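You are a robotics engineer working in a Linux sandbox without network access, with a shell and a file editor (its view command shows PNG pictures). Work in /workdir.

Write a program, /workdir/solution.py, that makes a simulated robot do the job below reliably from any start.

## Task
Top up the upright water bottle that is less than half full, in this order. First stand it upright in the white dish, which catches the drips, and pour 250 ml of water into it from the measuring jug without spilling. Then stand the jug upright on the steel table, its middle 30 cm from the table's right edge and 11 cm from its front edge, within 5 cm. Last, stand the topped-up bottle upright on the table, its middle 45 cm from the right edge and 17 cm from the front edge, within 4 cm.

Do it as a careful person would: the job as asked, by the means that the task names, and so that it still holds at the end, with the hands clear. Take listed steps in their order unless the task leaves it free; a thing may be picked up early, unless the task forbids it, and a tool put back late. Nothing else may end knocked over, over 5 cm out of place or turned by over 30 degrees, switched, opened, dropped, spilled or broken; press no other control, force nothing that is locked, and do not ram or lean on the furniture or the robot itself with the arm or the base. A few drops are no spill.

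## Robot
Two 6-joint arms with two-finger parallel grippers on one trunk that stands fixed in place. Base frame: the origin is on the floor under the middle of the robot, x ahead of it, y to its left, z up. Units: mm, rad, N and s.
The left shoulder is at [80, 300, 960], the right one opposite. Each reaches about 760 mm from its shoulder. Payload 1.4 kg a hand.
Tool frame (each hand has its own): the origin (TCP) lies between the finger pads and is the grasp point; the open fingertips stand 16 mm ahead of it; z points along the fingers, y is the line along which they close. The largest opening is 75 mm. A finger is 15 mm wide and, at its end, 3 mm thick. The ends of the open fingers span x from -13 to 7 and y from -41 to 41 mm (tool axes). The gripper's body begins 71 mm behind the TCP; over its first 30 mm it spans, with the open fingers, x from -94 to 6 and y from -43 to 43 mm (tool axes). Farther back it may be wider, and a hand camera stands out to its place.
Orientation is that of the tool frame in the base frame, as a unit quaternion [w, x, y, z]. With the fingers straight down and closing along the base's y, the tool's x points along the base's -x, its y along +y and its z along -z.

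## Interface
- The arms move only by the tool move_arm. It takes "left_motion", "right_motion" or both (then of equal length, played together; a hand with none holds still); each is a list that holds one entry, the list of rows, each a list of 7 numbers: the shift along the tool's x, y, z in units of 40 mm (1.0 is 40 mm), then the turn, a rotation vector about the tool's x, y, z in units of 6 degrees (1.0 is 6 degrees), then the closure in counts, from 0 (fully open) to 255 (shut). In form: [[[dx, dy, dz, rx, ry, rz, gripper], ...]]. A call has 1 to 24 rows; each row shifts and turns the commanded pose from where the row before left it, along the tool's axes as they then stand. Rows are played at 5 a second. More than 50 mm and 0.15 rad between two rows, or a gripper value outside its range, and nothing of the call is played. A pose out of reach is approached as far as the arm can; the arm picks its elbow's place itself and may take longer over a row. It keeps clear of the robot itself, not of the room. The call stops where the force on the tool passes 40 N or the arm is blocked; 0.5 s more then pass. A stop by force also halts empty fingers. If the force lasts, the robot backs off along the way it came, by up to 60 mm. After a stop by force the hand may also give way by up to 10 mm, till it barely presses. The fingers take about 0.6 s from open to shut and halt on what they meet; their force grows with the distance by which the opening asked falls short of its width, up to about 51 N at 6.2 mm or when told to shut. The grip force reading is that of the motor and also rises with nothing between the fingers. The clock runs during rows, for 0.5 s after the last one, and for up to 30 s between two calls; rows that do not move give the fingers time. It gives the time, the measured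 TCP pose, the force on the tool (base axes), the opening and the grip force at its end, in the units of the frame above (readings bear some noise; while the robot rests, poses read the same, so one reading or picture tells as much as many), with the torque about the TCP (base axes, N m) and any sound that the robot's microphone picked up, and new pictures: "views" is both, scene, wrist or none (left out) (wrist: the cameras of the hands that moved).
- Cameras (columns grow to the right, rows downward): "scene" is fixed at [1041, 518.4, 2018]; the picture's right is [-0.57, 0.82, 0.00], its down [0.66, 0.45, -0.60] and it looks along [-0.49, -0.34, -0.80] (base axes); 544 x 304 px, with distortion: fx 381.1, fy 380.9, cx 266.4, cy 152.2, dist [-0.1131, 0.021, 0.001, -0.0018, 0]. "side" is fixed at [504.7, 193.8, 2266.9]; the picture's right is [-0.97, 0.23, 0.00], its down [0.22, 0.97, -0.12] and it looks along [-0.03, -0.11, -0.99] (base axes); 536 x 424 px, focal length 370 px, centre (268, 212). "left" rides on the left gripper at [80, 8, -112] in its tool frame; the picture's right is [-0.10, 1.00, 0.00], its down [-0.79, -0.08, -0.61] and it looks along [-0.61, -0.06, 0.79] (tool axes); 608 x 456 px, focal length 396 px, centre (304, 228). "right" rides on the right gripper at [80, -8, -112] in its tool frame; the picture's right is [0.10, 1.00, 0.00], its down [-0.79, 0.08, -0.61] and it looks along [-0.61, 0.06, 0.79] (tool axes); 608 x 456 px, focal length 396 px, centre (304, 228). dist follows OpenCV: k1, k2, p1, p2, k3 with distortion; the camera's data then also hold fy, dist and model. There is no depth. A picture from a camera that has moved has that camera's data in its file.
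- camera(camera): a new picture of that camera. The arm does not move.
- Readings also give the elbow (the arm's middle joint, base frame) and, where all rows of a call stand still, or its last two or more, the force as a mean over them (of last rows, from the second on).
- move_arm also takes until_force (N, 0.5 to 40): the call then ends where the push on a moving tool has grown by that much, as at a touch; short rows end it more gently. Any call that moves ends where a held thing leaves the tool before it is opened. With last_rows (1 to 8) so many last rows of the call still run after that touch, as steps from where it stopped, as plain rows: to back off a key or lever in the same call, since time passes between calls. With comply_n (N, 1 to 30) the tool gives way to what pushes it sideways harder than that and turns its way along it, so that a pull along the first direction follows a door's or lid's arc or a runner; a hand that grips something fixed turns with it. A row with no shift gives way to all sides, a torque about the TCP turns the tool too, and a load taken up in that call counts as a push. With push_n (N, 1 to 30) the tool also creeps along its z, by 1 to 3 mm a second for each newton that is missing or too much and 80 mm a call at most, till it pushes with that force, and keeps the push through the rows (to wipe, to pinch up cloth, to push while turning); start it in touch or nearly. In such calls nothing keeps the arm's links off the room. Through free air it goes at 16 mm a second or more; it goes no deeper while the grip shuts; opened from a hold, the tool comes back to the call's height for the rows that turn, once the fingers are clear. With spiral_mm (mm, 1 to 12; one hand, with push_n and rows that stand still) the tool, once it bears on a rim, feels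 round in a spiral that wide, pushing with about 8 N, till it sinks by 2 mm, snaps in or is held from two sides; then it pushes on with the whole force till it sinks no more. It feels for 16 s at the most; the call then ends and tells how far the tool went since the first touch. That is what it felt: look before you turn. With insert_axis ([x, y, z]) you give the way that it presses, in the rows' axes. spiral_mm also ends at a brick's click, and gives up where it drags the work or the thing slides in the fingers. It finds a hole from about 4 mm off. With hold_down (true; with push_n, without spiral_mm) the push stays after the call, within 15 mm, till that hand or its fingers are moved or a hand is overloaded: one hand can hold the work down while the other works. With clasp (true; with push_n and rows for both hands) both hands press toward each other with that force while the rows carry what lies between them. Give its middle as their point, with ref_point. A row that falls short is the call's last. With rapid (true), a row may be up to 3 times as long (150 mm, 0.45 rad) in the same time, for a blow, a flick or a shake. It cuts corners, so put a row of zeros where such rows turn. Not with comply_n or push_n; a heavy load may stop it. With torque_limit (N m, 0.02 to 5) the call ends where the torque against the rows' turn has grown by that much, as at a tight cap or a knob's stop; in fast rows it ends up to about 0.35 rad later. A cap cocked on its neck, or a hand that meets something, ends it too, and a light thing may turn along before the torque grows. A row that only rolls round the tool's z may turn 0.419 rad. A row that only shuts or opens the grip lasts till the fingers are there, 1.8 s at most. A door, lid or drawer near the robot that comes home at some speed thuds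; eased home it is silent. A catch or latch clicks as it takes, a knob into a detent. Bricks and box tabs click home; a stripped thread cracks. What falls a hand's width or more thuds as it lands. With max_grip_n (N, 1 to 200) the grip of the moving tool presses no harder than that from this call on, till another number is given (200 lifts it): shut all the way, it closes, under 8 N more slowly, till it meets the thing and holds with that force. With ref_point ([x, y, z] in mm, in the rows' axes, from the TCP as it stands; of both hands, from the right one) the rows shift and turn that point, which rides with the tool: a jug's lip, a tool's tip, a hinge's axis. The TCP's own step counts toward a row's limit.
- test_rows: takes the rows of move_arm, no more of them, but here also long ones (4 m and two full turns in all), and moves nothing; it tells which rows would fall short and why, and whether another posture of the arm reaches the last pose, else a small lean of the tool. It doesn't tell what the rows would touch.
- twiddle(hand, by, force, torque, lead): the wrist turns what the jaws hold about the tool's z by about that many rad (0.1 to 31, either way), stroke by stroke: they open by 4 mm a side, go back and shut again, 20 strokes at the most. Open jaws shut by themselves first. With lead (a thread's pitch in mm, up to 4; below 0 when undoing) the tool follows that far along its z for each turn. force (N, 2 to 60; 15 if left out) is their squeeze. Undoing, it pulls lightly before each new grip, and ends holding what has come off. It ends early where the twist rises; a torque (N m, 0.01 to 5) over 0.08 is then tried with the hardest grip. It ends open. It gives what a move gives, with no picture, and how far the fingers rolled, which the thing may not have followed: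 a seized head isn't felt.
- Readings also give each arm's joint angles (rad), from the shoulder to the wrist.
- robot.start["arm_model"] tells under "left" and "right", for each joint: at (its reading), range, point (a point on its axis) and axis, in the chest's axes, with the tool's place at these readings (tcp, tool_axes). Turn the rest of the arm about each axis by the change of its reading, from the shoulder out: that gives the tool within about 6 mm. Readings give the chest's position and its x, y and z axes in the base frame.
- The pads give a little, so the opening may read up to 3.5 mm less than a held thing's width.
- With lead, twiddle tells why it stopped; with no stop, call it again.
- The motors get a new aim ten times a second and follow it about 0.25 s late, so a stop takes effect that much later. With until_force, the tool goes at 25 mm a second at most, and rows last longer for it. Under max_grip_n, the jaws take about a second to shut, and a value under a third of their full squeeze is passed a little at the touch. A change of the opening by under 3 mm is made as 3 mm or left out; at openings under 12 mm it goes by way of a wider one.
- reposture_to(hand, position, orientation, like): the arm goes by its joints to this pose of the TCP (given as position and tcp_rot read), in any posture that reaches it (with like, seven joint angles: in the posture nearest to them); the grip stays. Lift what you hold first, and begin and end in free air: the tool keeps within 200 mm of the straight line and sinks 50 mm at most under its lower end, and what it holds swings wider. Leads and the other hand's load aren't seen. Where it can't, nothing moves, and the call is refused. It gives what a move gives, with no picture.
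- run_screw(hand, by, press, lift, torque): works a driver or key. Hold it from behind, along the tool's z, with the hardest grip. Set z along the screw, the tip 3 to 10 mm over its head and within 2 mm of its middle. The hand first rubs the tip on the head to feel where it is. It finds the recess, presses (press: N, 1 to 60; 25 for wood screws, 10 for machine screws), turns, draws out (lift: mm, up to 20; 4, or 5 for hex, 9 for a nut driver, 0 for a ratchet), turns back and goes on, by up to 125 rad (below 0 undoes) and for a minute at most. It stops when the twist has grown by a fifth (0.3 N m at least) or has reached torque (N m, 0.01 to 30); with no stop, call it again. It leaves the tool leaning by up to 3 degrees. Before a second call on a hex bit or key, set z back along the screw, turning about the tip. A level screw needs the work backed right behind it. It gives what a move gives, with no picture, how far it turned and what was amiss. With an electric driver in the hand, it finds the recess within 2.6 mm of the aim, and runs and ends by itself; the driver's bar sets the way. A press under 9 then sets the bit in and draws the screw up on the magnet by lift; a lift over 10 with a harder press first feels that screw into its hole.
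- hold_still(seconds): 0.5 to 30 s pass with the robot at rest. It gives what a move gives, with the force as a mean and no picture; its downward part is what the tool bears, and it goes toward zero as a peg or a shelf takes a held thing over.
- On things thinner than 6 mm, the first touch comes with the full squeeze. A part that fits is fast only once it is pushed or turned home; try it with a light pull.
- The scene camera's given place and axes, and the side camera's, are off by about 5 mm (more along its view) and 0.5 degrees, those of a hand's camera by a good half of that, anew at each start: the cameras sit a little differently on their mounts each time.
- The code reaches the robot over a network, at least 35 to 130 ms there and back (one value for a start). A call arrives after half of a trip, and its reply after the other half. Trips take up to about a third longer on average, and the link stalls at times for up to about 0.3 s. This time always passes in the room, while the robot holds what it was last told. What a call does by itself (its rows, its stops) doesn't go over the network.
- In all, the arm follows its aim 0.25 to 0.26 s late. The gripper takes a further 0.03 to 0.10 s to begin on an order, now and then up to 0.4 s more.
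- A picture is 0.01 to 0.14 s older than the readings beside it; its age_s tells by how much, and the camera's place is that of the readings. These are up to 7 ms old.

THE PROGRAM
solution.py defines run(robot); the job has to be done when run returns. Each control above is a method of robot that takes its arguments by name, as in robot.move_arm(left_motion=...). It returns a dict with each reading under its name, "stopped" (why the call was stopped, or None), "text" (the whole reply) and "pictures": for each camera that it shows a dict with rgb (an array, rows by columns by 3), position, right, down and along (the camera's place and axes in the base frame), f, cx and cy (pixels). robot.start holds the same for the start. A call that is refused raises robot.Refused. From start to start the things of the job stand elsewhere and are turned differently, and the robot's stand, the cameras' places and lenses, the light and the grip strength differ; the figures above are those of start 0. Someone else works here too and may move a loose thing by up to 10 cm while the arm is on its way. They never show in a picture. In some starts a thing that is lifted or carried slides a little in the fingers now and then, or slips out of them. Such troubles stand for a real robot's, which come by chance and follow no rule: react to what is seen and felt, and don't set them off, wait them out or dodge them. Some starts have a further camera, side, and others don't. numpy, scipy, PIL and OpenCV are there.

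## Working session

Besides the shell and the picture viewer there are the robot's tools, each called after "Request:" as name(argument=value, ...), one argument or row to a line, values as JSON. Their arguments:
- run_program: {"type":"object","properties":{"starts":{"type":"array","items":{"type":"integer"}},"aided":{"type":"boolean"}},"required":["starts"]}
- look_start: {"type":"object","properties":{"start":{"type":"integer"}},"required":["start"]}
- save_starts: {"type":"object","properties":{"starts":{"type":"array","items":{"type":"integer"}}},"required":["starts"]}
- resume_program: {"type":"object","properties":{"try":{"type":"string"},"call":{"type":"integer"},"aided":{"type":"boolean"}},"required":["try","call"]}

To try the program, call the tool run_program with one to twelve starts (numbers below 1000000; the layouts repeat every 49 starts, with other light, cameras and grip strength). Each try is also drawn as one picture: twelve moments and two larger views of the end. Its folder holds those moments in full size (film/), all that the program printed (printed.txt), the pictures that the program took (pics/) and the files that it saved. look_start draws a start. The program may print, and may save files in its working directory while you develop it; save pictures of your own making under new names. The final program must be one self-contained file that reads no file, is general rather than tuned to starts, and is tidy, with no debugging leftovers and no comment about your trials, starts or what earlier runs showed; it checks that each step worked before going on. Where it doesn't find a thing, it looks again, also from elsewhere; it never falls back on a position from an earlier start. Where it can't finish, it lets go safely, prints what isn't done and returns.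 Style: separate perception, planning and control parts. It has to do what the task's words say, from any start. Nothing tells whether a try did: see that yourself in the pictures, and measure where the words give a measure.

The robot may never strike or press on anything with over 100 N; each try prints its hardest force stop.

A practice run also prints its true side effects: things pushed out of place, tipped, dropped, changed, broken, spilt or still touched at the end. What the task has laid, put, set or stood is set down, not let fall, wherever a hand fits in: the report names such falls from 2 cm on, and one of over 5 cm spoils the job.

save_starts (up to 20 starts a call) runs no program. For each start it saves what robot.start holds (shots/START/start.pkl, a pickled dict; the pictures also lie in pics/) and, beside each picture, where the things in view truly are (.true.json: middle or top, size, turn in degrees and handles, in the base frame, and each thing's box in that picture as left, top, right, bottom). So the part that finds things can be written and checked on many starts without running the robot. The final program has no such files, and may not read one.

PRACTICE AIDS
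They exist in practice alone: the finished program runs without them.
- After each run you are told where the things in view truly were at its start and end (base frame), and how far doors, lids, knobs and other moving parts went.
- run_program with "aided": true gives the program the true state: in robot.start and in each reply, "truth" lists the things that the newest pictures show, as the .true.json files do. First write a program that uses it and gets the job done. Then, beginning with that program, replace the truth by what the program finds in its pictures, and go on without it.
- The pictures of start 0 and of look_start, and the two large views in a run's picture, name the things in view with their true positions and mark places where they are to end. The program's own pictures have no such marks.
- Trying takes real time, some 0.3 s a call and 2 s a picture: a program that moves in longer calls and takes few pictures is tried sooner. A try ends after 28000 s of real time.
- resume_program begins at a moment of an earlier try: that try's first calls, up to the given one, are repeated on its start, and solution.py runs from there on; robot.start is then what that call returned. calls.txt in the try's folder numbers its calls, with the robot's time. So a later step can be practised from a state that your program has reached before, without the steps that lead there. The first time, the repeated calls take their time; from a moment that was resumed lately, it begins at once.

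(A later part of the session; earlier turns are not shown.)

```bash
cd /workdir; cat src/80_skills.py src/85_pour.py
```

```text
# ======================================================================================
# Control: looking, taking, carrying and putting down
# ======================================================================================

class Hands:
    """The two arms at work: one handles a thing while the other one's camera watches."""

    def __init__(self, robot, world):
        self.world = world
        self.lookout, self.scout, self.handler = Lookout(robot, world), Scout(world), Handler(world)
        self.arms = {limb: Arm(robot, world, limb) for limb in world.limbs.values()}
        self.grips = {}  # of the limbs whose fingers are at a thing

    # ----- empty hands

    def rise(self):
        """Brings both hands up from beside the table's front edge."""
        for limb, arm in self.arms.items():
            tool = limb.chain.forward(limb.posture)[0]
            raised = pose(origin(tool) + (-20, 0, 200), rotation((0, -0.6, 0)) @ tool[:3, :3])
            arm.travel(limb.chain.solve(line_between(tool, raised, 6))[0])

    def go(self, limb, posture, opening=75.0):
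        if norm(posture - limb.posture) < 0.02:
            return
        route = self.scout.route(Room(self.world, limb), limb.posture, posture, opening)
        if route is None:
            raise Setback(f"there is no free way for the {limb.hand} hand")
        self.arms[limb].open(opening, wait=False)
        self.arms[limb].travel(route)

    def view(self, limb, sights, liking=from_above, shunned=()):
        self.go(limb, self.scout.view(Room(self.world, limb), sights, liking, shunned))

    def watch(self, limb, tools, places, sights=None, liking=from_above):
        """Takes the other hand to a view of the places, (thing, pose) pairs, and out of the way of
        this limb, whose tool is to pass these poses."""
        watcher = self.world.other(limb)
        postures = np.r_[[limb.posture], limb.solve(np.array(tools))[0]]
        sights = sights or [apply(frame, thing.shape.skin) for thing, frame in places]
        self.go(watcher, self.scout.view(Room(self.world, watcher, places=places, postures=postures), sights, liking))

    def seek(self, thing):
        """Makes sure of a thing's pose, looking from up to four places."""
        near = min(self.world.limbs.values(), key=lambda limb: apart(limb.shoulder, thing.spot))
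        shunned = [] if thing.first_eye is None else [thing.first_eye]
        for limb in (near, self.world.other(near)) * 2:
            self.view(limb, [apply(thing.pose, thing.shape.skin)], shunned=shunned)
            self.lookout.look(limb, self.world.loose)
            if thing.sure:
                return
            shunned.append(origin(limb.camera()))
        thing.found = False
        raise Setback(f"the {thing.name} is not to be seen")

    # ----- taking and letting go

    def take(self, limb, thing, grip, later=(), near=()):
        """Grips a thing. It is to pass the later poses; the near things are kept in view as well."""
        arm, planned = self.arms[limb], thing.pose
        self.watch(limb, [planned @ grip.stand_off] + [frame @ grip.frame for frame in (planned, *later)],
                   [(thing, frame) for frame in (planned, *later)] + [(other, other.pose) for other in near])
        self.go(limb, limb.solve(thing.pose @ grip.stand_off)[0], grip.opening)
        self._make_sure(limb, thing, planned)
        self.grips[limb] = grip
        arm.take_up(0.7)
        arm.move(thing.pose @ np.array([grip.stand_off, grip.frame]), STEADY)
        self._make_sure(limb, thing, planned)
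        arm.take_up(0.7)
        arm.move(thing.pose @ grip.frame, GENTLE)
        arm.settle(3)
        arm.shut(grip.force)
        if not self.holds(limb):
            raise Setback(f"the fingers missed the {thing.name}")
        self.world.attach(thing, limb, origin(grip.frame))
        limb.centre = apply(thing.frame, Handler.CENTRES[thing.name])

    def _make_sure(self, limb, thing, planned):
        """Checks by both cameras that a thing still stands where the grip was planned for."""
        watched = self.lookout.look(self.world.other(limb), [thing])
        step = step_between(planned, thing.pose)
        if not thing.sure or norm(step[:3]) > 25 or not thing.shape.ROUND and abs(step[5]) > rad(15):
            raise Setback(f"the {thing.name} has been moved")
        if not self.lookout.glance(limb, thing) and not watched:
            thing.sure = False
            raise Setback(f"the {thing.name} is not where it was")

    def holds(self, limb):
        narrowest, widest = self.grips[limb].widths
        return narrowest <= limb.opening <= widest

    def let_go(self, limb):
        """Takes the load off the arm, opens the fingers and draws them back."""
        arm, grip, thing = self.arms[limb], self.grips[limb], self.world.held_by(limb)
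        if limb.weight:
            arm.follow(arm.goal[None], STEADY, 0.0)
        if thing:
            self.world.stand(thing, thing.spot, yaw_of(thing.pose), 8)
        arm.open(grip.opening)
        del self.grips[limb]
        arm.move(limb.tool(arm.goal) @ inverse(grip.frame) @ grip.stand_off, STEADY)

    # ----- held things

    def lift(self, thing, weight, height):
        """Takes up a thing's weight, of which a guess is given, and raises it."""
        arm = self.arms[thing.holder]
        arm.follow(arm.goal[None], STEADY, weight)
        arm.move(shifted(thing.holder.tool(arm.goal), UP * height), STEADY)
        for _ in range(3):
            if abs(arm.miss()[2]) > 8 and self.holds(thing.holder):
                arm.follow(arm.goal[None], STEADY, np.clip(arm.weigh(), 0.2, 13))
        self.world.loosen(thing, thing.slide(1))
        self.check(thing)

    def check(self, thing, *near):
        """Makes sure of the hold, and looks how the thing sits in the fingers. Tells which things were seen."""
        if not self.holds(thing.holder):
            raise Setback(f"the {thing.name} has slipped out")
        return self.lookout.look(self.world.other(thing.holder), [*near, thing])

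    def lead(self, thing, frames, pace=STEADY, weight=None):
        """Takes a held thing on straight lines through these poses."""
        self.arms[thing.holder].move(frames @ inverse(thing.frame), pace, weight)

    def carry(self, thing, frame):
        limb = thing.holder
        self.lead(thing, self.handler.carry_route(thing, limb.tool(self.arms[limb].goal) @ thing.frame, frame))
        self.arms[limb].settle(5, origin(thing.frame), rounds=2)

    def hover(self, thing, place, height, *near):
        """Brings a held thing upright above the pose that place() gives by the newest pictures."""
        for _ in range(4):
            self.carry(thing, shifted(place(), UP * height))
            self.check(thing, *near)
            if apart(thing.spot, origin(place())) < 8 and tilt_of(thing.pose) < rad(3.5):
                return
        raise Setback(f"the {thing.name} can't be brought over its place")

    def put(self, thing, frame):
        """Sets a held thing down from above and lets go of it."""
        limb = thing.holder
        if norm(thing.spot - origin(frame)) > 18:
            self.lead(thing, shifted(frame, UP * 10))
        self.lead(thing, frame, GENTLE)
        self.let_go(limb)

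    def free(self, limb):
        """Sets down what the limb holds at the nearest free place, and clears the hand."""
        arm, thing = self.arms[limb], self.world.held_by(limb)
        if thing and limb.weight and self.holds(limb):
            frame = self.handler.free_pose(thing)
            if apart(thing.spot, origin(frame)) > 10:
                self.carry(thing, shifted(frame, UP * LIFT[thing.name]))
            self.put(thing, frame)
        elif limb in self.grips:
            arm.follow(limb.posture[None], STEADY, 0.0)
            self.let_go(limb)


# ======================================================================================
# Control: pouring
# ======================================================================================

class Pour:
    """Tilts the lifted jug about its lip, which the watching camera keeps over the bottle's mouth,
    until the level in the bottle has risen by the amount."""
    FLOW, LEAST_FLOW = 15.0, 4.0  # ml for each s
    BEAT = 1.1  # the time of one step and one picture, and about that of ending the stream
    SHORTFALL = 10.0
    BACK = 35.0  # of the lip from the mouth, before and after

    def __init__(self, hands):
        self.hands, self.world, self.lookout, self.gauge = hands, hands.world, hands.lookout, hands.lookout.gauge
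        self.jug, self.bottle = self.world.jug, self.world.bottle
        self.limb = self.jug.holder
        self.arm, self.watcher = hands.arms[self.limb], self.world.other(self.limb)
        self.water = (self.arm.weigh() - JUG.EMPTY_WEIGHT) / WATER_WEIGHT + self.gauge.poured  # with what is poured
        self.first_weight = self.limb.weight + self.gauge.poured * WATER_WEIGHT
        self.dry_tilt = JUG.brimming_tilt(self.water - self.gauge.poured + 120)  # up to which no water runs
        self.tilt = max(self.dry_tilt - rad(10), 0.0)
        self.azimuth = hands.handler.pour_azimuth()[0]
        self.usual_score, self.blind_looks = 0.0, 0

    def run(self):
        self._approach()
        try:
            for _ in range(3):
                self._stream()
                self._pause()
                if self.gauge.poured > AMOUNT - self.SHORTFALL:
                    break
        finally:
            if self.hands.holds(self.limb):
                self._aim(self.tilt - rad(8))
                self._aim(self.tilt, self.BACK)

    def _pose(self, tilt, back=0.0):
        return Handler.pouring_pose(apply(self.bottle.pose, BOTTLE.MOUTH), self.azimuth, tilt, back)

    def _approach(self):
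        """Brings the jug near, and finds how it lies to the bottle from ahead and then from the side."""
        self._watch(rad(5), [self.jug.pose, *line_between(self.jug.pose, self._pose(self.tilt, self.BACK), 3)])
        self._check_bottle()
        self.hands.carry(self.jug, self._pose(self.tilt, self.BACK))
        self._check_bottle()
        self._watch(rad(60), [self.jug.pose])
        if self.jug not in self._check_bottle():
            raise Setback("the jug's lip is not to be seen")
        self._aim(self.tilt)
        self.gauge.start(self.lookout.picture(self.watcher), inverse(self.watcher.camera()) @ self.bottle.pose)

    def _watch(self, angle, way):
        """Takes the watcher to a view from this angle off the spout's direction."""
        def liking(eyes):
            sights = eyes - apply(self.bottle.pose, BOTTLE.MOUTH)
            return 1.5 * wrap(bearing(sights) - self.azimuth - angle) ** 2 + ((sights[:, 2] - 60) / 120) ** 2

        tilts = [self.tilt, JUG.brimming_tilt(self.water - AMOUNT - 100)]
        frames = [*way, *(self._pose(tilt) for tilt in tilts)]
        bottle = apply(self.bottle.pose, np.concatenate([circle(30, height, 5)[0] for height in (60, 120, 180, 233)]))
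        rims = [apply(self._pose(tilt), JUG.rim[0]) for tilt in tilts]
        self.hands.watch(self.limb, [frame @ inverse(self.jug.frame) for frame in frames],
                         [(self.jug, frame) for frame in frames],
                         [bottle, bottle, *rims, apply(self._pose(self.dry_tilt), JUG.skin)], liking)

    def _check_bottle(self):
        before = self.bottle.spot
        seen = self.hands.check(self.jug, self.bottle)
        if self.bottle not in seen or apart(before, self.bottle.spot) > 20:
            self.bottle.sure = self.world.dish.sure = False
            raise Setback("the bottle is not where it was")
        return seen

    def _stream(self):
        """Tilts on, and more slowly toward the end, till the water on its way makes up the amount."""
        record = [(self.world.clock - self.BEAT, self.gauge.poured)]
        for _ in range(70):
            miss = self._look()
            record = record[-2:] + [(self.world.clock, self.gauge.poured)]
            flow = max(record[-1][1] - record[0][1], 0) / (record[-1][0] - record[0][0])
            missing = AMOUNT - self.gauge.poured
            if missing < flow * self.BEAT + 2:
                return
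            if self.tilt > rad(88) or self.water - JUG.capacity(self.tilt) > self.gauge.poured + 300:
                raise Setback("the level in the bottle doesn't rise")
            wanted = np.clip(missing / 5, self.LEAST_FLOW, self.FLOW)
            release = max(wanted * self.BEAT + 1.1 * (wanted - flow), 0)
            tilt = max(JUG.brimming_tilt(JUG.capacity(self.tilt) - release), min(self.tilt + rad(4), self.dry_tilt))
            self._aim(tilt if miss < 5 or tilt <= self.dry_tilt else self.tilt)
        raise Setback("the pouring takes too long")

    def _pause(self):
        """Ends the stream, lets the last drops fall and reads the calm level."""
        self.dry_tilt = self.tilt - rad(3)
        self._aim(self.tilt - rad(7))
        for _ in range(2):
            self._aim(self.tilt)
            self._look()

    def _look(self):
        """Follows the bottle, the jug and the level. Gives how far the lip is off its place."""
        lookout, watcher = self.lookout, self.watcher
        if not self.hands.holds(self.limb):
            raise Setback("the jug has slipped out")
        picture = lookout.picture(watcher)
        if not lookout.track(watcher, picture, self.bottle, tries=0):
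            self._check_bottle()
        score = lookout.track(watcher, picture, self.jug, tries=0, least=0.8 * self.usual_score)
        seen = score or lookout.locate(watcher, picture, self.jug)
        self.usual_score, self.blind_looks = score, 0 if seen else self.blind_looks + 1
        if self.blind_looks > 3:
            raise Setback("the jug's lip is not to be seen")
        self.gauge.read(picture)
        return apart(apply(self.jug.pose, JUG.LIP), apply(self._pose(self.tilt), JUG.LIP))

    def _aim(self, tilt, back=0.0):
        self.tilt = max(tilt, 0.0)
        self.limb.centre = apply(self.jug.frame, Handler.CENTRES["jug"] + (25 * self.tilt, 0, 0))
        self.arm.take_up(0.5)
        self.hands.lead(self.jug, self._pose(self.tilt, back),
                        weight=self.first_weight - self.gauge.poured * WATER_WEIGHT)
```

```bash
cd /workdir; cat src/90_job.py; cat devlog.py; cat rec.py
```

```text
# ======================================================================================
# The job
# ======================================================================================

class Job:
    """Takes the first step that is not done, judged by what the cameras have seen, until none is left."""
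    ZONES = [("right", 300), ("right", 570), ("left", 620), ("left", 350), ("left", 780), ("right", 160)]
    MOST_STEPS, MOST_SETBACKS = 40, 8
    HOVER = 10.0  # of the bottle's foot over the dish's floor while it draws the dish along

    def __init__(self, robot):
        self.robot, self.world = robot, World(robot.start)
        self.hands = Hands(robot, self.world)
        self.handler, self.lookout, self.gauge = self.hands.handler, self.hands.lookout, self.hands.lookout.gauge
        self.dish_home = None  # from the table's corner, noted before the dish is first drawn away
        self.looked_from = []

    def run(self):
        setbacks = 0
        for count in range(self.MOST_STEPS):
            try:
                step = self.next_step() if count else self.hands.rise
                if step is None or setbacks > self.MOST_SETBACKS:
                    break
                step()
            except (Setback, self.robot.Refused) as trouble:
                print(f"Setback: {trouble}")
                setbacks += 1
                self.free_hands()
        self.free_hands()
        undone = self.undone()
        print("Not done: " + "; ".join(undone) if undone else f"Done: poured {self.gauge.poured:.0f} ml.")

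    def free_hands(self):
        for limb in self.world.limbs.values():
            for _ in range(3):
                try:
                    self.hands.free(limb)
                    break
                except (Setback, self.robot.Refused) as trouble:
                    print(f"Setback: {trouble}")

    # ----- the state of the job

    def next_step(self):
        world = self.world
        if not world.table.found:
            return self.find_table
        if not world.jug.holder and not all(thing.sure for thing in world.loose):
            return self.find_things
        if not self.is_filled() and not self.is_bottle_ready():
            return self.stand_bottle_in_dish
        if not self.is_filled() or not self.is_jug_placed():
            if not world.jug.holder:
                return self.take_jug if self.handler.handle_strain(world.jug.pose) < 0.5 else self.turn_jug
            return self.stand_jug if self.is_filled() else self.pour
        if not self.is_bottle_placed() or not self.is_dish_home():
            return self.stand_bottle_on_table
        return None

    def undone(self):
        checks = [(self.is_filled(), f"the pouring ({self.gauge.poured:.0f} ml are in)"),
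                  (self.is_jug_placed(), "standing the jug at its place"),
                  (self.is_bottle_placed(), "standing the bottle at its place"),
                  (self.is_dish_home(), "putting the dish back")]
        return [name for done, name in checks if not done]

    def is_filled(self):
        return self.gauge.poured > AMOUNT - 2 * Pour.SHORTFALL

    def is_bottle_ready(self):
        return self.world.over_dish(self.world.bottle.spot) and self.handler.pour_azimuth()[1] < 0.9

    def is_jug_placed(self):
        jug = self.world.jug
        return (jug.sure and not jug.holder
                and apart(apply(jug.pose, JUG.MIDDLE), self.world.table.spot + JUG_GOAL) < JUG_LEEWAY - 8)

    def is_bottle_placed(self):
        bottle = self.world.bottle
        return (bottle.sure and not bottle.holder and not self.world.over_dish(bottle.spot)
                and apart(bottle.spot, self.world.table.spot + BOTTLE_GOAL) < BOTTLE_LEEWAY - 3)

    def is_dish_home(self):
        return apart(self.world.dish.spot, self.home()) < DISH_LEEWAY - 2

    def home(self):
        return self.world.dish.spot if self.dish_home is None else self.world.table.spot + self.dish_home

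    # ----- looking

    def find_table(self):
        right, corner = self.world.limbs["right"], self.world.table.spot
        self.hands.view(right, [corner + lattice((-65, 5, 75, 145), (-80, -30, 30, 90))],
                        lambda eyes: norm((eyes - corner - (45, 150, 0)) * (0.01, 0.005, 0)), self.looked_from)
        if not self.lookout.find_table(right):
            self.looked_from.append(origin(right.camera()))
            raise Setback("the table's corner is not to be seen")

    def find_things(self):
        world = self.world
        first_time = not any(thing.found for thing in world.loose)
        eyes = []
        for count, (hand, middle) in enumerate(self.ZONES):
            if all(thing.found for thing in world.loose) and not (first_time and count < 4):
                break
            limb, zone = world.limbs[hand], lattice((30, 140, 250), middle + np.array([-110, 0, 110]), (0, 140))
            self.hands.view(limb, [world.table.spot + zone], shunned=self.looked_from)
            self.lookout.look(limb, world.loose)
            eyes.append(origin(limb.camera()))
        for thing in world.loose:
            if not thing.found:
                self.looked_from += eyes
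                raise Setback(f"the {thing.name} is not to be seen")
            if not thing.sure:
                self.hands.seek(thing)

    # ----- the bottle and the dish

    def stand_bottle_in_dish(self):
        spot = self.handler.dish_spot(self.home())
        self.take_bottle([self.world.dish.spot + DISH.FLOOR, spot + DISH.FLOOR])
        self.lower_into_dish(spot)
        self.draw_dish(self.handler.dish_spot(self.home()))
        self.leave_in_dish()

    def stand_bottle_on_table(self):
        bottle, dish = self.world.bottle, self.world.dish
        dish_spot, spot = self.handler.last_spots(self.home())
        drawing = apart(dish_spot, dish.spot) > 1
        self.take_bottle([dish_spot + DISH.FLOOR, spot] if drawing else [spot])
        if drawing:
            self.lower_into_dish(dish_spot)
            self.draw_dish(dish_spot)
        spot = self.handler.last_spots(self.home(), dish_stays=True)[1]
        frame, strain = self.handler.bottle_pose(bottle, [spot])
        if drawing and strain > 1.2:
            self.leave_in_dish()
            return
        if self.is_low_in_dish():
            self.hands.lead(bottle, standing(dish.spot + DISH.FLOOR + np.outer((self.HOVER, LIFT["bottle"]), UP),
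                                             yaw_of(bottle.pose)))
        beside = shifted(frame, unit(spot - dish.spot) * max(108 - apart(spot, dish.spot), 0))
        self.hands.hover(bottle, lambda: beside, LIFT["bottle"], dish)
        self.hands.lead(bottle, shifted(beside, UP * self.HOVER))
        self.set_down(bottle, frame, dish)

    def take_bottle(self, spots):
        """Lifts the bottle, in the dish only a little, by the grip that suits these later spots."""
        bottle, dish = self.world.bottle, self.world.dish
        weight = BOTTLE.EMPTY_WEIGHT + WATER_WEIGHT * BOTTLE.volume(self.gauge.level)
        limb, grip = self.handler.neck_grip(spots, weight)
        later = [standing(spot + UP * LIFT["bottle"] / 2, yaw_of(bottle.pose)) for spot in spots]
        self.hands.take(limb, bottle, grip, later, near=[dish])
        self.hands.lift(bottle, weight, self.HOVER if self.is_low_in_dish() else LIFT["bottle"])

    def is_low_in_dish(self):
        spot = self.world.bottle.spot
        return self.world.over_dish(spot) and spot[2] < TABLE_HEIGHT + 40

    def lower_into_dish(self, later):
        """Brings the bottle's foot into the dish, which is then to be drawn to the later spot."""
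        bottle, dish = self.world.bottle, self.world.dish

        def place():
            return self.handler.bottle_pose(bottle, [dish.spot + DISH.FLOOR, later + DISH.FLOOR])[0]

        if not self.is_low_in_dish():
            self.hands.hover(bottle, place, LIFT["bottle"], dish)
            if not dish.sure and dish not in self.hands.check(bottle, dish):
                raise Setback("the dish is not to be seen")
            self.hands.lead(bottle, standing(dish.spot + DISH.FLOOR + UP * self.HOVER, yaw_of(bottle.pose)))

    def leave_in_dish(self):
        bottle, dish = self.world.bottle, self.world.dish
        self.set_down(bottle, standing(dish.spot + DISH.FLOOR, yaw_of(bottle.pose)), dish)

    def draw_dish(self, spot):
        """Slides the dish to a spot by the foot of the bottle, which hovers in it."""
        bottle, dish = self.world.bottle, self.world.dish
        for _ in range(3):
            if apart(spot, dish.spot) < 5:
                return
            self.dish_home = self.home() - self.world.table.spot
            ahead = spot + unit(spot - dish.spot) * DISH.SLACK + DISH.FLOOR + UP * self.HOVER
            self.hands.arms[bottle.holder].take_up(0.7)
            self.hands.lead(bottle, standing(ahead, yaw_of(bottle.pose)), GENTLE)
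            self.world.stand(dish, spot, 0.0, 8)
            if dish not in self.hands.check(bottle, dish):
                raise Setback("the dish is not to be seen")

    # ----- the jug

    def turn_jug(self):
        """Pinches the rim and slides the jug round, so that its handle comes within reach."""
        jug, limb = self.world.jug, self.handler.pourer
        grip, path = self.handler.rim_stroke()
        self.hands.take(limb, jug, grip, path[1::2])
        arm = self.hands.arms[limb]
        arm.follow(arm.goal[None], STEADY, Handler.SLIDING_LOAD)
        self.hands.lead(jug, path)
        self.hands.let_go(limb)
        self.world.loosen(jug, variances((8, 8, 0), (0, 0, 8)))
        self.lookout.look(self.world.other(limb), [jug])

    def take_jug(self):
        jug = self.world.jug
        self.hands.take(self.handler.pourer, jug, self.handler.handle_grip, [shifted(jug.pose, UP * LIFT["jug"])])
        self.hands.lift(jug, Handler.JUG_WEIGHT - WATER_WEIGHT * self.gauge.poured, LIFT["jug"])

    def pour(self):
        Pour(self.hands).run()

    def stand_jug(self):
        jug, frame = self.world.jug, self.handler.jug_pose()
        way = [*line_between(jug.pose, shifted(frame, UP * LIFT["jug"]), 3), frame]
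        tools = [each @ inverse(jug.frame) for each in way] + [frame @ self.handler.handle_grip.stand_off]
        self.hands.watch(jug.holder, tools, [(jug, each) for each in way], [apply(frame, JUG.skin)])
        self.hands.check(jug, self.world.dish, self.world.bottle)
        jug.holder.centre = apply(jug.frame, Handler.CENTRES["jug"])
        self.hands.hover(jug, lambda: frame, LIFT["jug"])
        self.set_down(jug, frame)

    def set_down(self, thing, frame, *near):
        watcher = self.world.other(thing.holder)
        self.hands.put(thing, frame)
        self.lookout.look(watcher, [*near, thing])


def run(robot):
    Job(robot).run()

# ---- dev logging
import pickle as _pk,time as _tm,traceback as _tb,sys as _sys
np.set_printoptions(precision=1,suppress=True,linewidth=200)
def _true(ths):
    T={}
    for t in ths or []:
        n=t['name']
        if n=='measuring jug':T['jug']=(np.array(t['centre'])+14.7*heading(rad(t['yaw']+180)),t['yaw']+180,t.get('tilt'))
        if n=='part-filled water bottle':T['bottle']=(np.array(t['centre']),0,t.get('tilt'))
        if n=='dish':T['dish']=(np.array(t.get('top',t.get('centre'))),t.get('yaw',0),t.get('tilt'))
    return T
class Recorder:
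    def __init__(s,robot):
        s.robot,s.start,s.Refused,s.n,s.t0=robot,robot.start,robot.Refused,0,_tm.time();s.f=open('rec.pkl','wb');s.log=open('log.txt','w');s.job=None;s.truth={};s.pending=None
        _pk.dump(robot.start,s.f)
    def say(s,*a):
        print(f'{s.n:3d} {s.job.world.clock if s.job else 0:6.1f} {_tm.time()-s.t0:5.0f}s',*a,file=s.log,flush=True)
    def flush(s):
        if s.pending is None or not s.job:return
        w=s.job.world;hand,n,where=s.pending;s.pending=None;g=s.job.gauge
        _pk.dump(('est',n,hand,dict(cam=w.limbs[hand].camera(),poses={t.name:t.pose for t in [w.table,*w.loose] if t.found},bare=w.jug.shape is BARE_JUG,level=g.level,where=where,clock=w.clock)),s.f);s.f.flush()
        out=[]
        for t in w.loose:
            if t.found:
                c=apply(t.pose,(0,0,{'jug':72,'bottle':117,'dish':4}[t.name]));e=''
                if t.name in s.truth:
                    p,y,tl=s.truth[t.name];e=f' err{(c-p).round()}'+(f' dyaw{np.degrees(wrap(yaw_of(t.pose)-rad(y))):.0f}' if t.name=='jug' else '')+(f' tilt{np.degrees(tilt_of(t.pose)):.0f}/{tl}' if t.holder else '')
                out.append(f"{t.name}{'' if t.sure else '?'}{'*' if t.holder else ''}{t.spot.round()}{e}")
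        s.say('  pic',hand[0],where,' '.join(out),f'lv{g.level}')
    def __getattr__(s,name):
        def call(**kw):
            s.flush();s.n+=1
            try:r=getattr(s.robot,name)(**kw)
            except s.Refused as e:
                s.n-=1;_pk.dump(('refused',s.n,name,kw,str(e)),s.f);s.say('REFUSED',name,e);raise
            lean={k:({h:{a:b for a,b in d.items() if a!='rgb'} for h,d in v.items()} if k=='pictures' and v else v) for k,v in r.items()}
            _pk.dump(('call',s.n,name,kw,lean),s.f);s.f.flush()
            if name=='camera':
                s.truth=_true(r.get('truth'));s.pending=(kw['camera'],s.n,'<'.join(f.name for f in _tb.extract_stack()[-3:-7:-1]))
            elif s.job:
                h=kw.get('hand') or ('left' if 'left_motion' in kw else 'right');rows=len(kw[h+'_motion'][0]) if h+'_motion' in kw else 'rep'
                l=s.job.world.limbs[h];a=s.job.hands.arms[l];q=np.array(r[h+'_joint angles'])[Chain.JOINTS]
                miss=origin(l.chain.forward(q)[0])-origin(l.chain.forward(a.goal)[0])
                snd=[x for x in r.get('text','').split('\n') if 'sound' in x.lower() or 'hear' in x.lower()]
                s.say(' ',h[0],rows,'<'.join(f.name for f in _tb.extract_stack()[-4:-8:-1]),f"miss{miss.round()} dq{np.degrees(q-a.goal)} w{r[h+'_gripper_width']} g{r[h+'_finger_force']} F{np.round(r[h+'_force'])} W{l.weight:.1f} lead{l.lead:.0f}",r['stopped'] or '',*snd)
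            return r
        return call
def _trace(R,cls,names):
    for n in names.split():
        def g(self,*a,_f=getattr(cls,n),_n=n,**k):
            R.flush();R.say(_n.upper())
            try:return _f(self,*a,**k)
            except Exception as e:
                R.flush();R.say('RAISED',repr(e),'<'.join(f.name for f in _tb.extract_tb(e.__traceback__)[::-1]));raise
        setattr(cls,n,g)
def run(robot):
    R=Recorder(robot);R.job=job=Job(R)
    _trace(R,Job,'find_table find_things stand_bottle_in_dish stand_bottle_on_table draw_dish turn_jug take_jug pour stand_jug free_hands');_trace(R,Pour,'_stream _pause')
    def absorb(limb,thing,fit,_f=job.world.absorb):
        R.say(f'     fit {thing.name} {fit.score:.2f} sh{fit.share:.2f} su{fit.surprise:.1f}');_f(limb,thing,fit)
    job.world.absorb=absorb
    def look(self,_f=Pour._look):
        m=_f(self);R.say(f'   POUR tilt {np.degrees(self.tilt):.1f}/{np.degrees(tilt_of(self.jug.pose)):.1f} dry {np.degrees(self.dry_tilt):.0f} water {self.water:.0f} poured {self.gauge.poured:.0f} lip',standing((0,0,0),-self.azimuth)[:3,:3]@(apply(self.jug.pose,JUG.LIP)-apply(self.bottle.pose,BOTTLE.MOUTH)));return m
    Pour._look=look
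    try:
        job.run()
        if EXTRA:
            R.say('EXTRA');w=job.world;l=w.limbs['right']
            job.hands.view(l,[apply(w.jug.pose,JUG.skin)],lambda e:((e[:,2]-1090)/60)**2);job.lookout.look(l,[w.jug])
    except Exception:_tb.print_exc(limit=-4,file=_sys.stdout)
    finally:R.flush();R.say('END');print(f'clock {job.world.clock:.0f} real {_tm.time()-R.t0:.0f}')
EXTRA=True
from dev import *
def record(d):
    f=open(f'{d}/rec.pkl','rb');R=dict(start=pickle.load(f),calls={},est={},dir=d)
    while True:
        try:e=pickle.load(f)
        except EOFError:break
        if e[0]=='call':R['calls'][e[1]]=e[2:]
        if e[0]=='est':R['est'][e[1]]=dict(e[3],hand=e[2])
    fs=[f for f in sorted(glob.glob(f'{d}/pics/*.png'),key=lambda f:int(os.path.basename(f).split('_')[0])) if not os.path.basename(f).startswith('000')]
    R['files']=dict(zip([n for n,c in R['calls'].items() if c[0]=='camera'],fs))
    return R
def opening(R,n,h):
    for k in range(n,0,-1):
        r=R['calls'][k][2]
        if h+'_gripper_width' in r:return r[h+'_gripper_width']
    return 75
def pic(R,n,scale=1.):
    h=R['calls'][n][1]['camera'];d=dict(R['calls'][n][2]['pictures'][h]);d['rgb']=cv2.imread(R['files'][n])[:,:,::-1].copy()
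    return Picture(h,d,opening(R,n,h),scale)
def truth(R,n):
    return {t['name']:t for t in R['calls'][n][2].get('truth') or []}
def overlay(R,n,s=1,crop=None,marks=True,r=3):
    P=pic(R,n);E=R['est'][n];C=inverse(E['cam']);uvs=[]
    for name,sh in (('bottle',BOTTLE),('dish',DISH),('jug',BARE_JUG if E['bare'] else JUG)):
        if name in E['poses'] and marks:
            F=C@E['poses'][name];p=apply(F,sh.contours(origin(inverse(F)))[0]);uvs.append(P.pixels(p[p[:,2]>30])[::2])
        else:uvs.append([])
    if 'bottle' in E['poses'] and E['level'] and marks:uvs.append(P.pixels(Gauge()._arcs(C@E['poses']['bottle'])[int(E['level']-12)][[0,1,2,-3,-2,-1]]))
    return draw(P,uvs,s,crop,f"{R['dir'][-7:]} {n} {E['hand'][0]} {E['where'].split('<')[1] if '<' in E['where'] else ''} lv{E['level']}",r)
if __name__=='__main__':
    a=sys.argv[1:];d=glob.glob(f'runs/{a[0]}')[0];R=record(d);ns=[]
    for x in a[2:]:
        if '-' in x:
            lo,hi,*st=map(int,x.split('-'));ns+=[n for n in R['est'] if lo<=n<=hi][::st[0] if st else 1]
        elif x.isdigit():ns.append(int(x))
    cols=int(a[1]);mont([overlay(R,n,marks='raw' not in a) for n in ns],cols,'v/a.png',min(1,1824/608/cols))
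```

```bash
cd /workdir; ls runs | tail -30
```

```text
007_start5
008_start0
008_start10
008_start34
008_start5
009_start14
010_start14
011_start14
012_start14
013_start14
014_start14
015_start14
016_start0
016_start1
016_start13
016_start14
016_start21
016_start23
016_start28
016_start35
016_start4
016_start6
017_start1
017_start14
017_start21
017_start23
017_start28
017_start35
017_start5
017_start6
```

```bash
cd /workdir; for s in 5; do grep -v "   fit " runs/017_start$s/log.txt | sed 's/ dq\[[^]]*\]//' | cut -c1-200 | grep -n -i -E "RAISED|blocked|^ *[0-9]+ +[0-9.]+ +[0-9]+s [A-Z_]+" | head -70; done
```

```text
3:  2    3.6    10s FIND_TABLE
6:  4    8.5    26s FIND_THINGS
15: 12   24.5    81s STAND_BOTTLE_IN_DISH
32: 28   47.7   183s DRAW_DISH
38: 33   53.8   202s TURN_JUG
55: 49   78.3   271s TAKE_JUG
71: 64   97.1   339s POUR
95: 87  117.6   430s _STREAM
148:122  134.7   572s RAISED Setback("the level in the bottle doesn't rise") _stream<g
154:127  138.8   618s RAISED Setback("the level in the bottle doesn't rise") _stream<g<run<pour<g
155:127  138.8   618s FREE_HANDS
170:141  152.3   689s FIND_THINGS
173:143  156.9   706s TAKE_JUG
190:159  176.5   783s POUR
210:178  193.1   862s _STREAM
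263:213  209.6  1127s RAISED Setback("the level in the bottle doesn't rise") _stream<g
269:218  213.7  1221s RAISED Setback("the level in the bottle doesn't rise") _stream<g<run<pour<g
270:218  213.7  1221s FREE_HANDS
286:233  228.2  1309s FIND_THINGS
289:235  232.6  1324s TAKE_JUG
300:246  248.0  1375s   r 3 move<lift<take_jug<g miss[ -1.  -4. -31.] w9.7 g57.2 F[-1.  0. -1.] W6.7 lead64 stopped in row 3 (right hand): the arm was blocked; the commanded pose is now the measured one
301:246  249.7  1375s RAISED Setback('the right arm stopped: stopped in row 3 (right hand): the arm was blocked; the commanded pose is now the measured one') _done<_play<follow<move<lift<take_jug<g
302:246  249.7  1375s FREE_HANDS
307:250  256.9  1399s FIND_THINGS
310:252  261.3  1412s TAKE_JUG
321:263  276.4  1462s   r 2 lift<take_jug<g<run miss[ -2.  -7. -34.] w9.6 g57.2 F[-1.  0. -2.] W8.2 lead64 stopped in row 2 (right hand): the arm was blocked; the commanded pose is now the measured one
322:263  277.8  1462s RAISED Setback('the right arm stopped: stopped in row 2 (right hand): the arm was blocked; the commanded pose is now the measured one') _done<_play<follow<lift<take_jug<g
323:263  277.8  1462s FREE_HANDS
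331:270  285.9  1487s FIND_THINGS
334:272  289.6  1498s TAKE_JUG
351:288  309.0  1597s POUR
374:310  328.7  1718s _STREAM
426:344  344.7  1854s RAISED Setback("the level in the bottle doesn't rise") _stream<g
432:349  348.9  1894s RAISED Setback("the level in the bottle doesn't rise") _stream<g<run<pour<g
433:349  348.9  1894s FREE_HANDS
448:363  362.3  1960s FIND_THINGS
451:365  367.1  1972s TAKE_JUG
462:376  383.3  2020s   r 3 move<lift<take_jug<g miss[ -1.  -4. -32.] w9.8 g56.9 F[-1. -1. -1.] W6.7 lead65 stopped in row 3 (right hand): the arm was blocked; the commanded pose is now the measured one
463:376  384.9  2020s RAISED Setback('the right arm stopped: stopped in row 3 (right hand): the arm was blocked; the commanded pose is now the measured one') _done<_play<follow<move<lift<take_jug<g
464:376  384.9  2020s FREE_HANDS
465:377  384.9  2030s   r 10 move<lead<put<free miss[ 4. -0. -5.] w9.7 g56.7 F[-0.  2. -0.] W6.7 lead65 stopped in row 10 (right hand): the arm was blocked; the commanded pose is now the measured one
472:383  395.0  2049s FIND_THINGS
475:385  399.7  2063s TAKE_JUG
494:403  419.8  2119s POUR
515:423  438.2  2183s _STREAM
568:458  455.4  2340s RAISED Setback("the level in the bottle doesn't rise") _stream<g
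574:463  459.5  2407s RAISED Setback("the level in the bottle doesn't rise") _stream<g<run<pour<g
575:463  459.5  2407s FREE_HANDS
591:478  473.9  2488s FIND_THINGS
594:480  479.1  2515s TAKE_JUG
605:491  496.1  2605s   r 3 move<lift<take_jug<g miss[ 1. -0. -8.] w14.8 g0.1 F[ 1. -1.  1.] W6.7 lead63 stopped in row 3 (right hand): the arm was blocked (hand on something outside); the commanded pose 
606:491  497.7  2605s RAISED Setback('the right arm stopped: stopped in row 3 (right hand): the arm was blocked (hand on something outside); the commanded pose is now the measured one') _done<_play<follow
607:491  497.7  2605s FREE_HANDS
612:495  502.4  2627s FIND_THINGS
615:497  507.8  2645s TURN_JUG
631:512  529.5  2717s TAKE_JUG
650:530  547.0  2781s POUR
670:549  564.2  2855s _STREAM
723:584  581.6  3040s RAISED Setback("the level in the bottle doesn't rise") _stream<g
729:589  585.8  3100s RAISED Setback("the level in the bottle doesn't rise") _stream<g<run<pour<g
730:589  585.8  3100s FREE_HANDS
746:604  600.2  3208s FREE_HANDS
747:604  600.2  3208s EXTRA
750:606  603.2  3227s END
```

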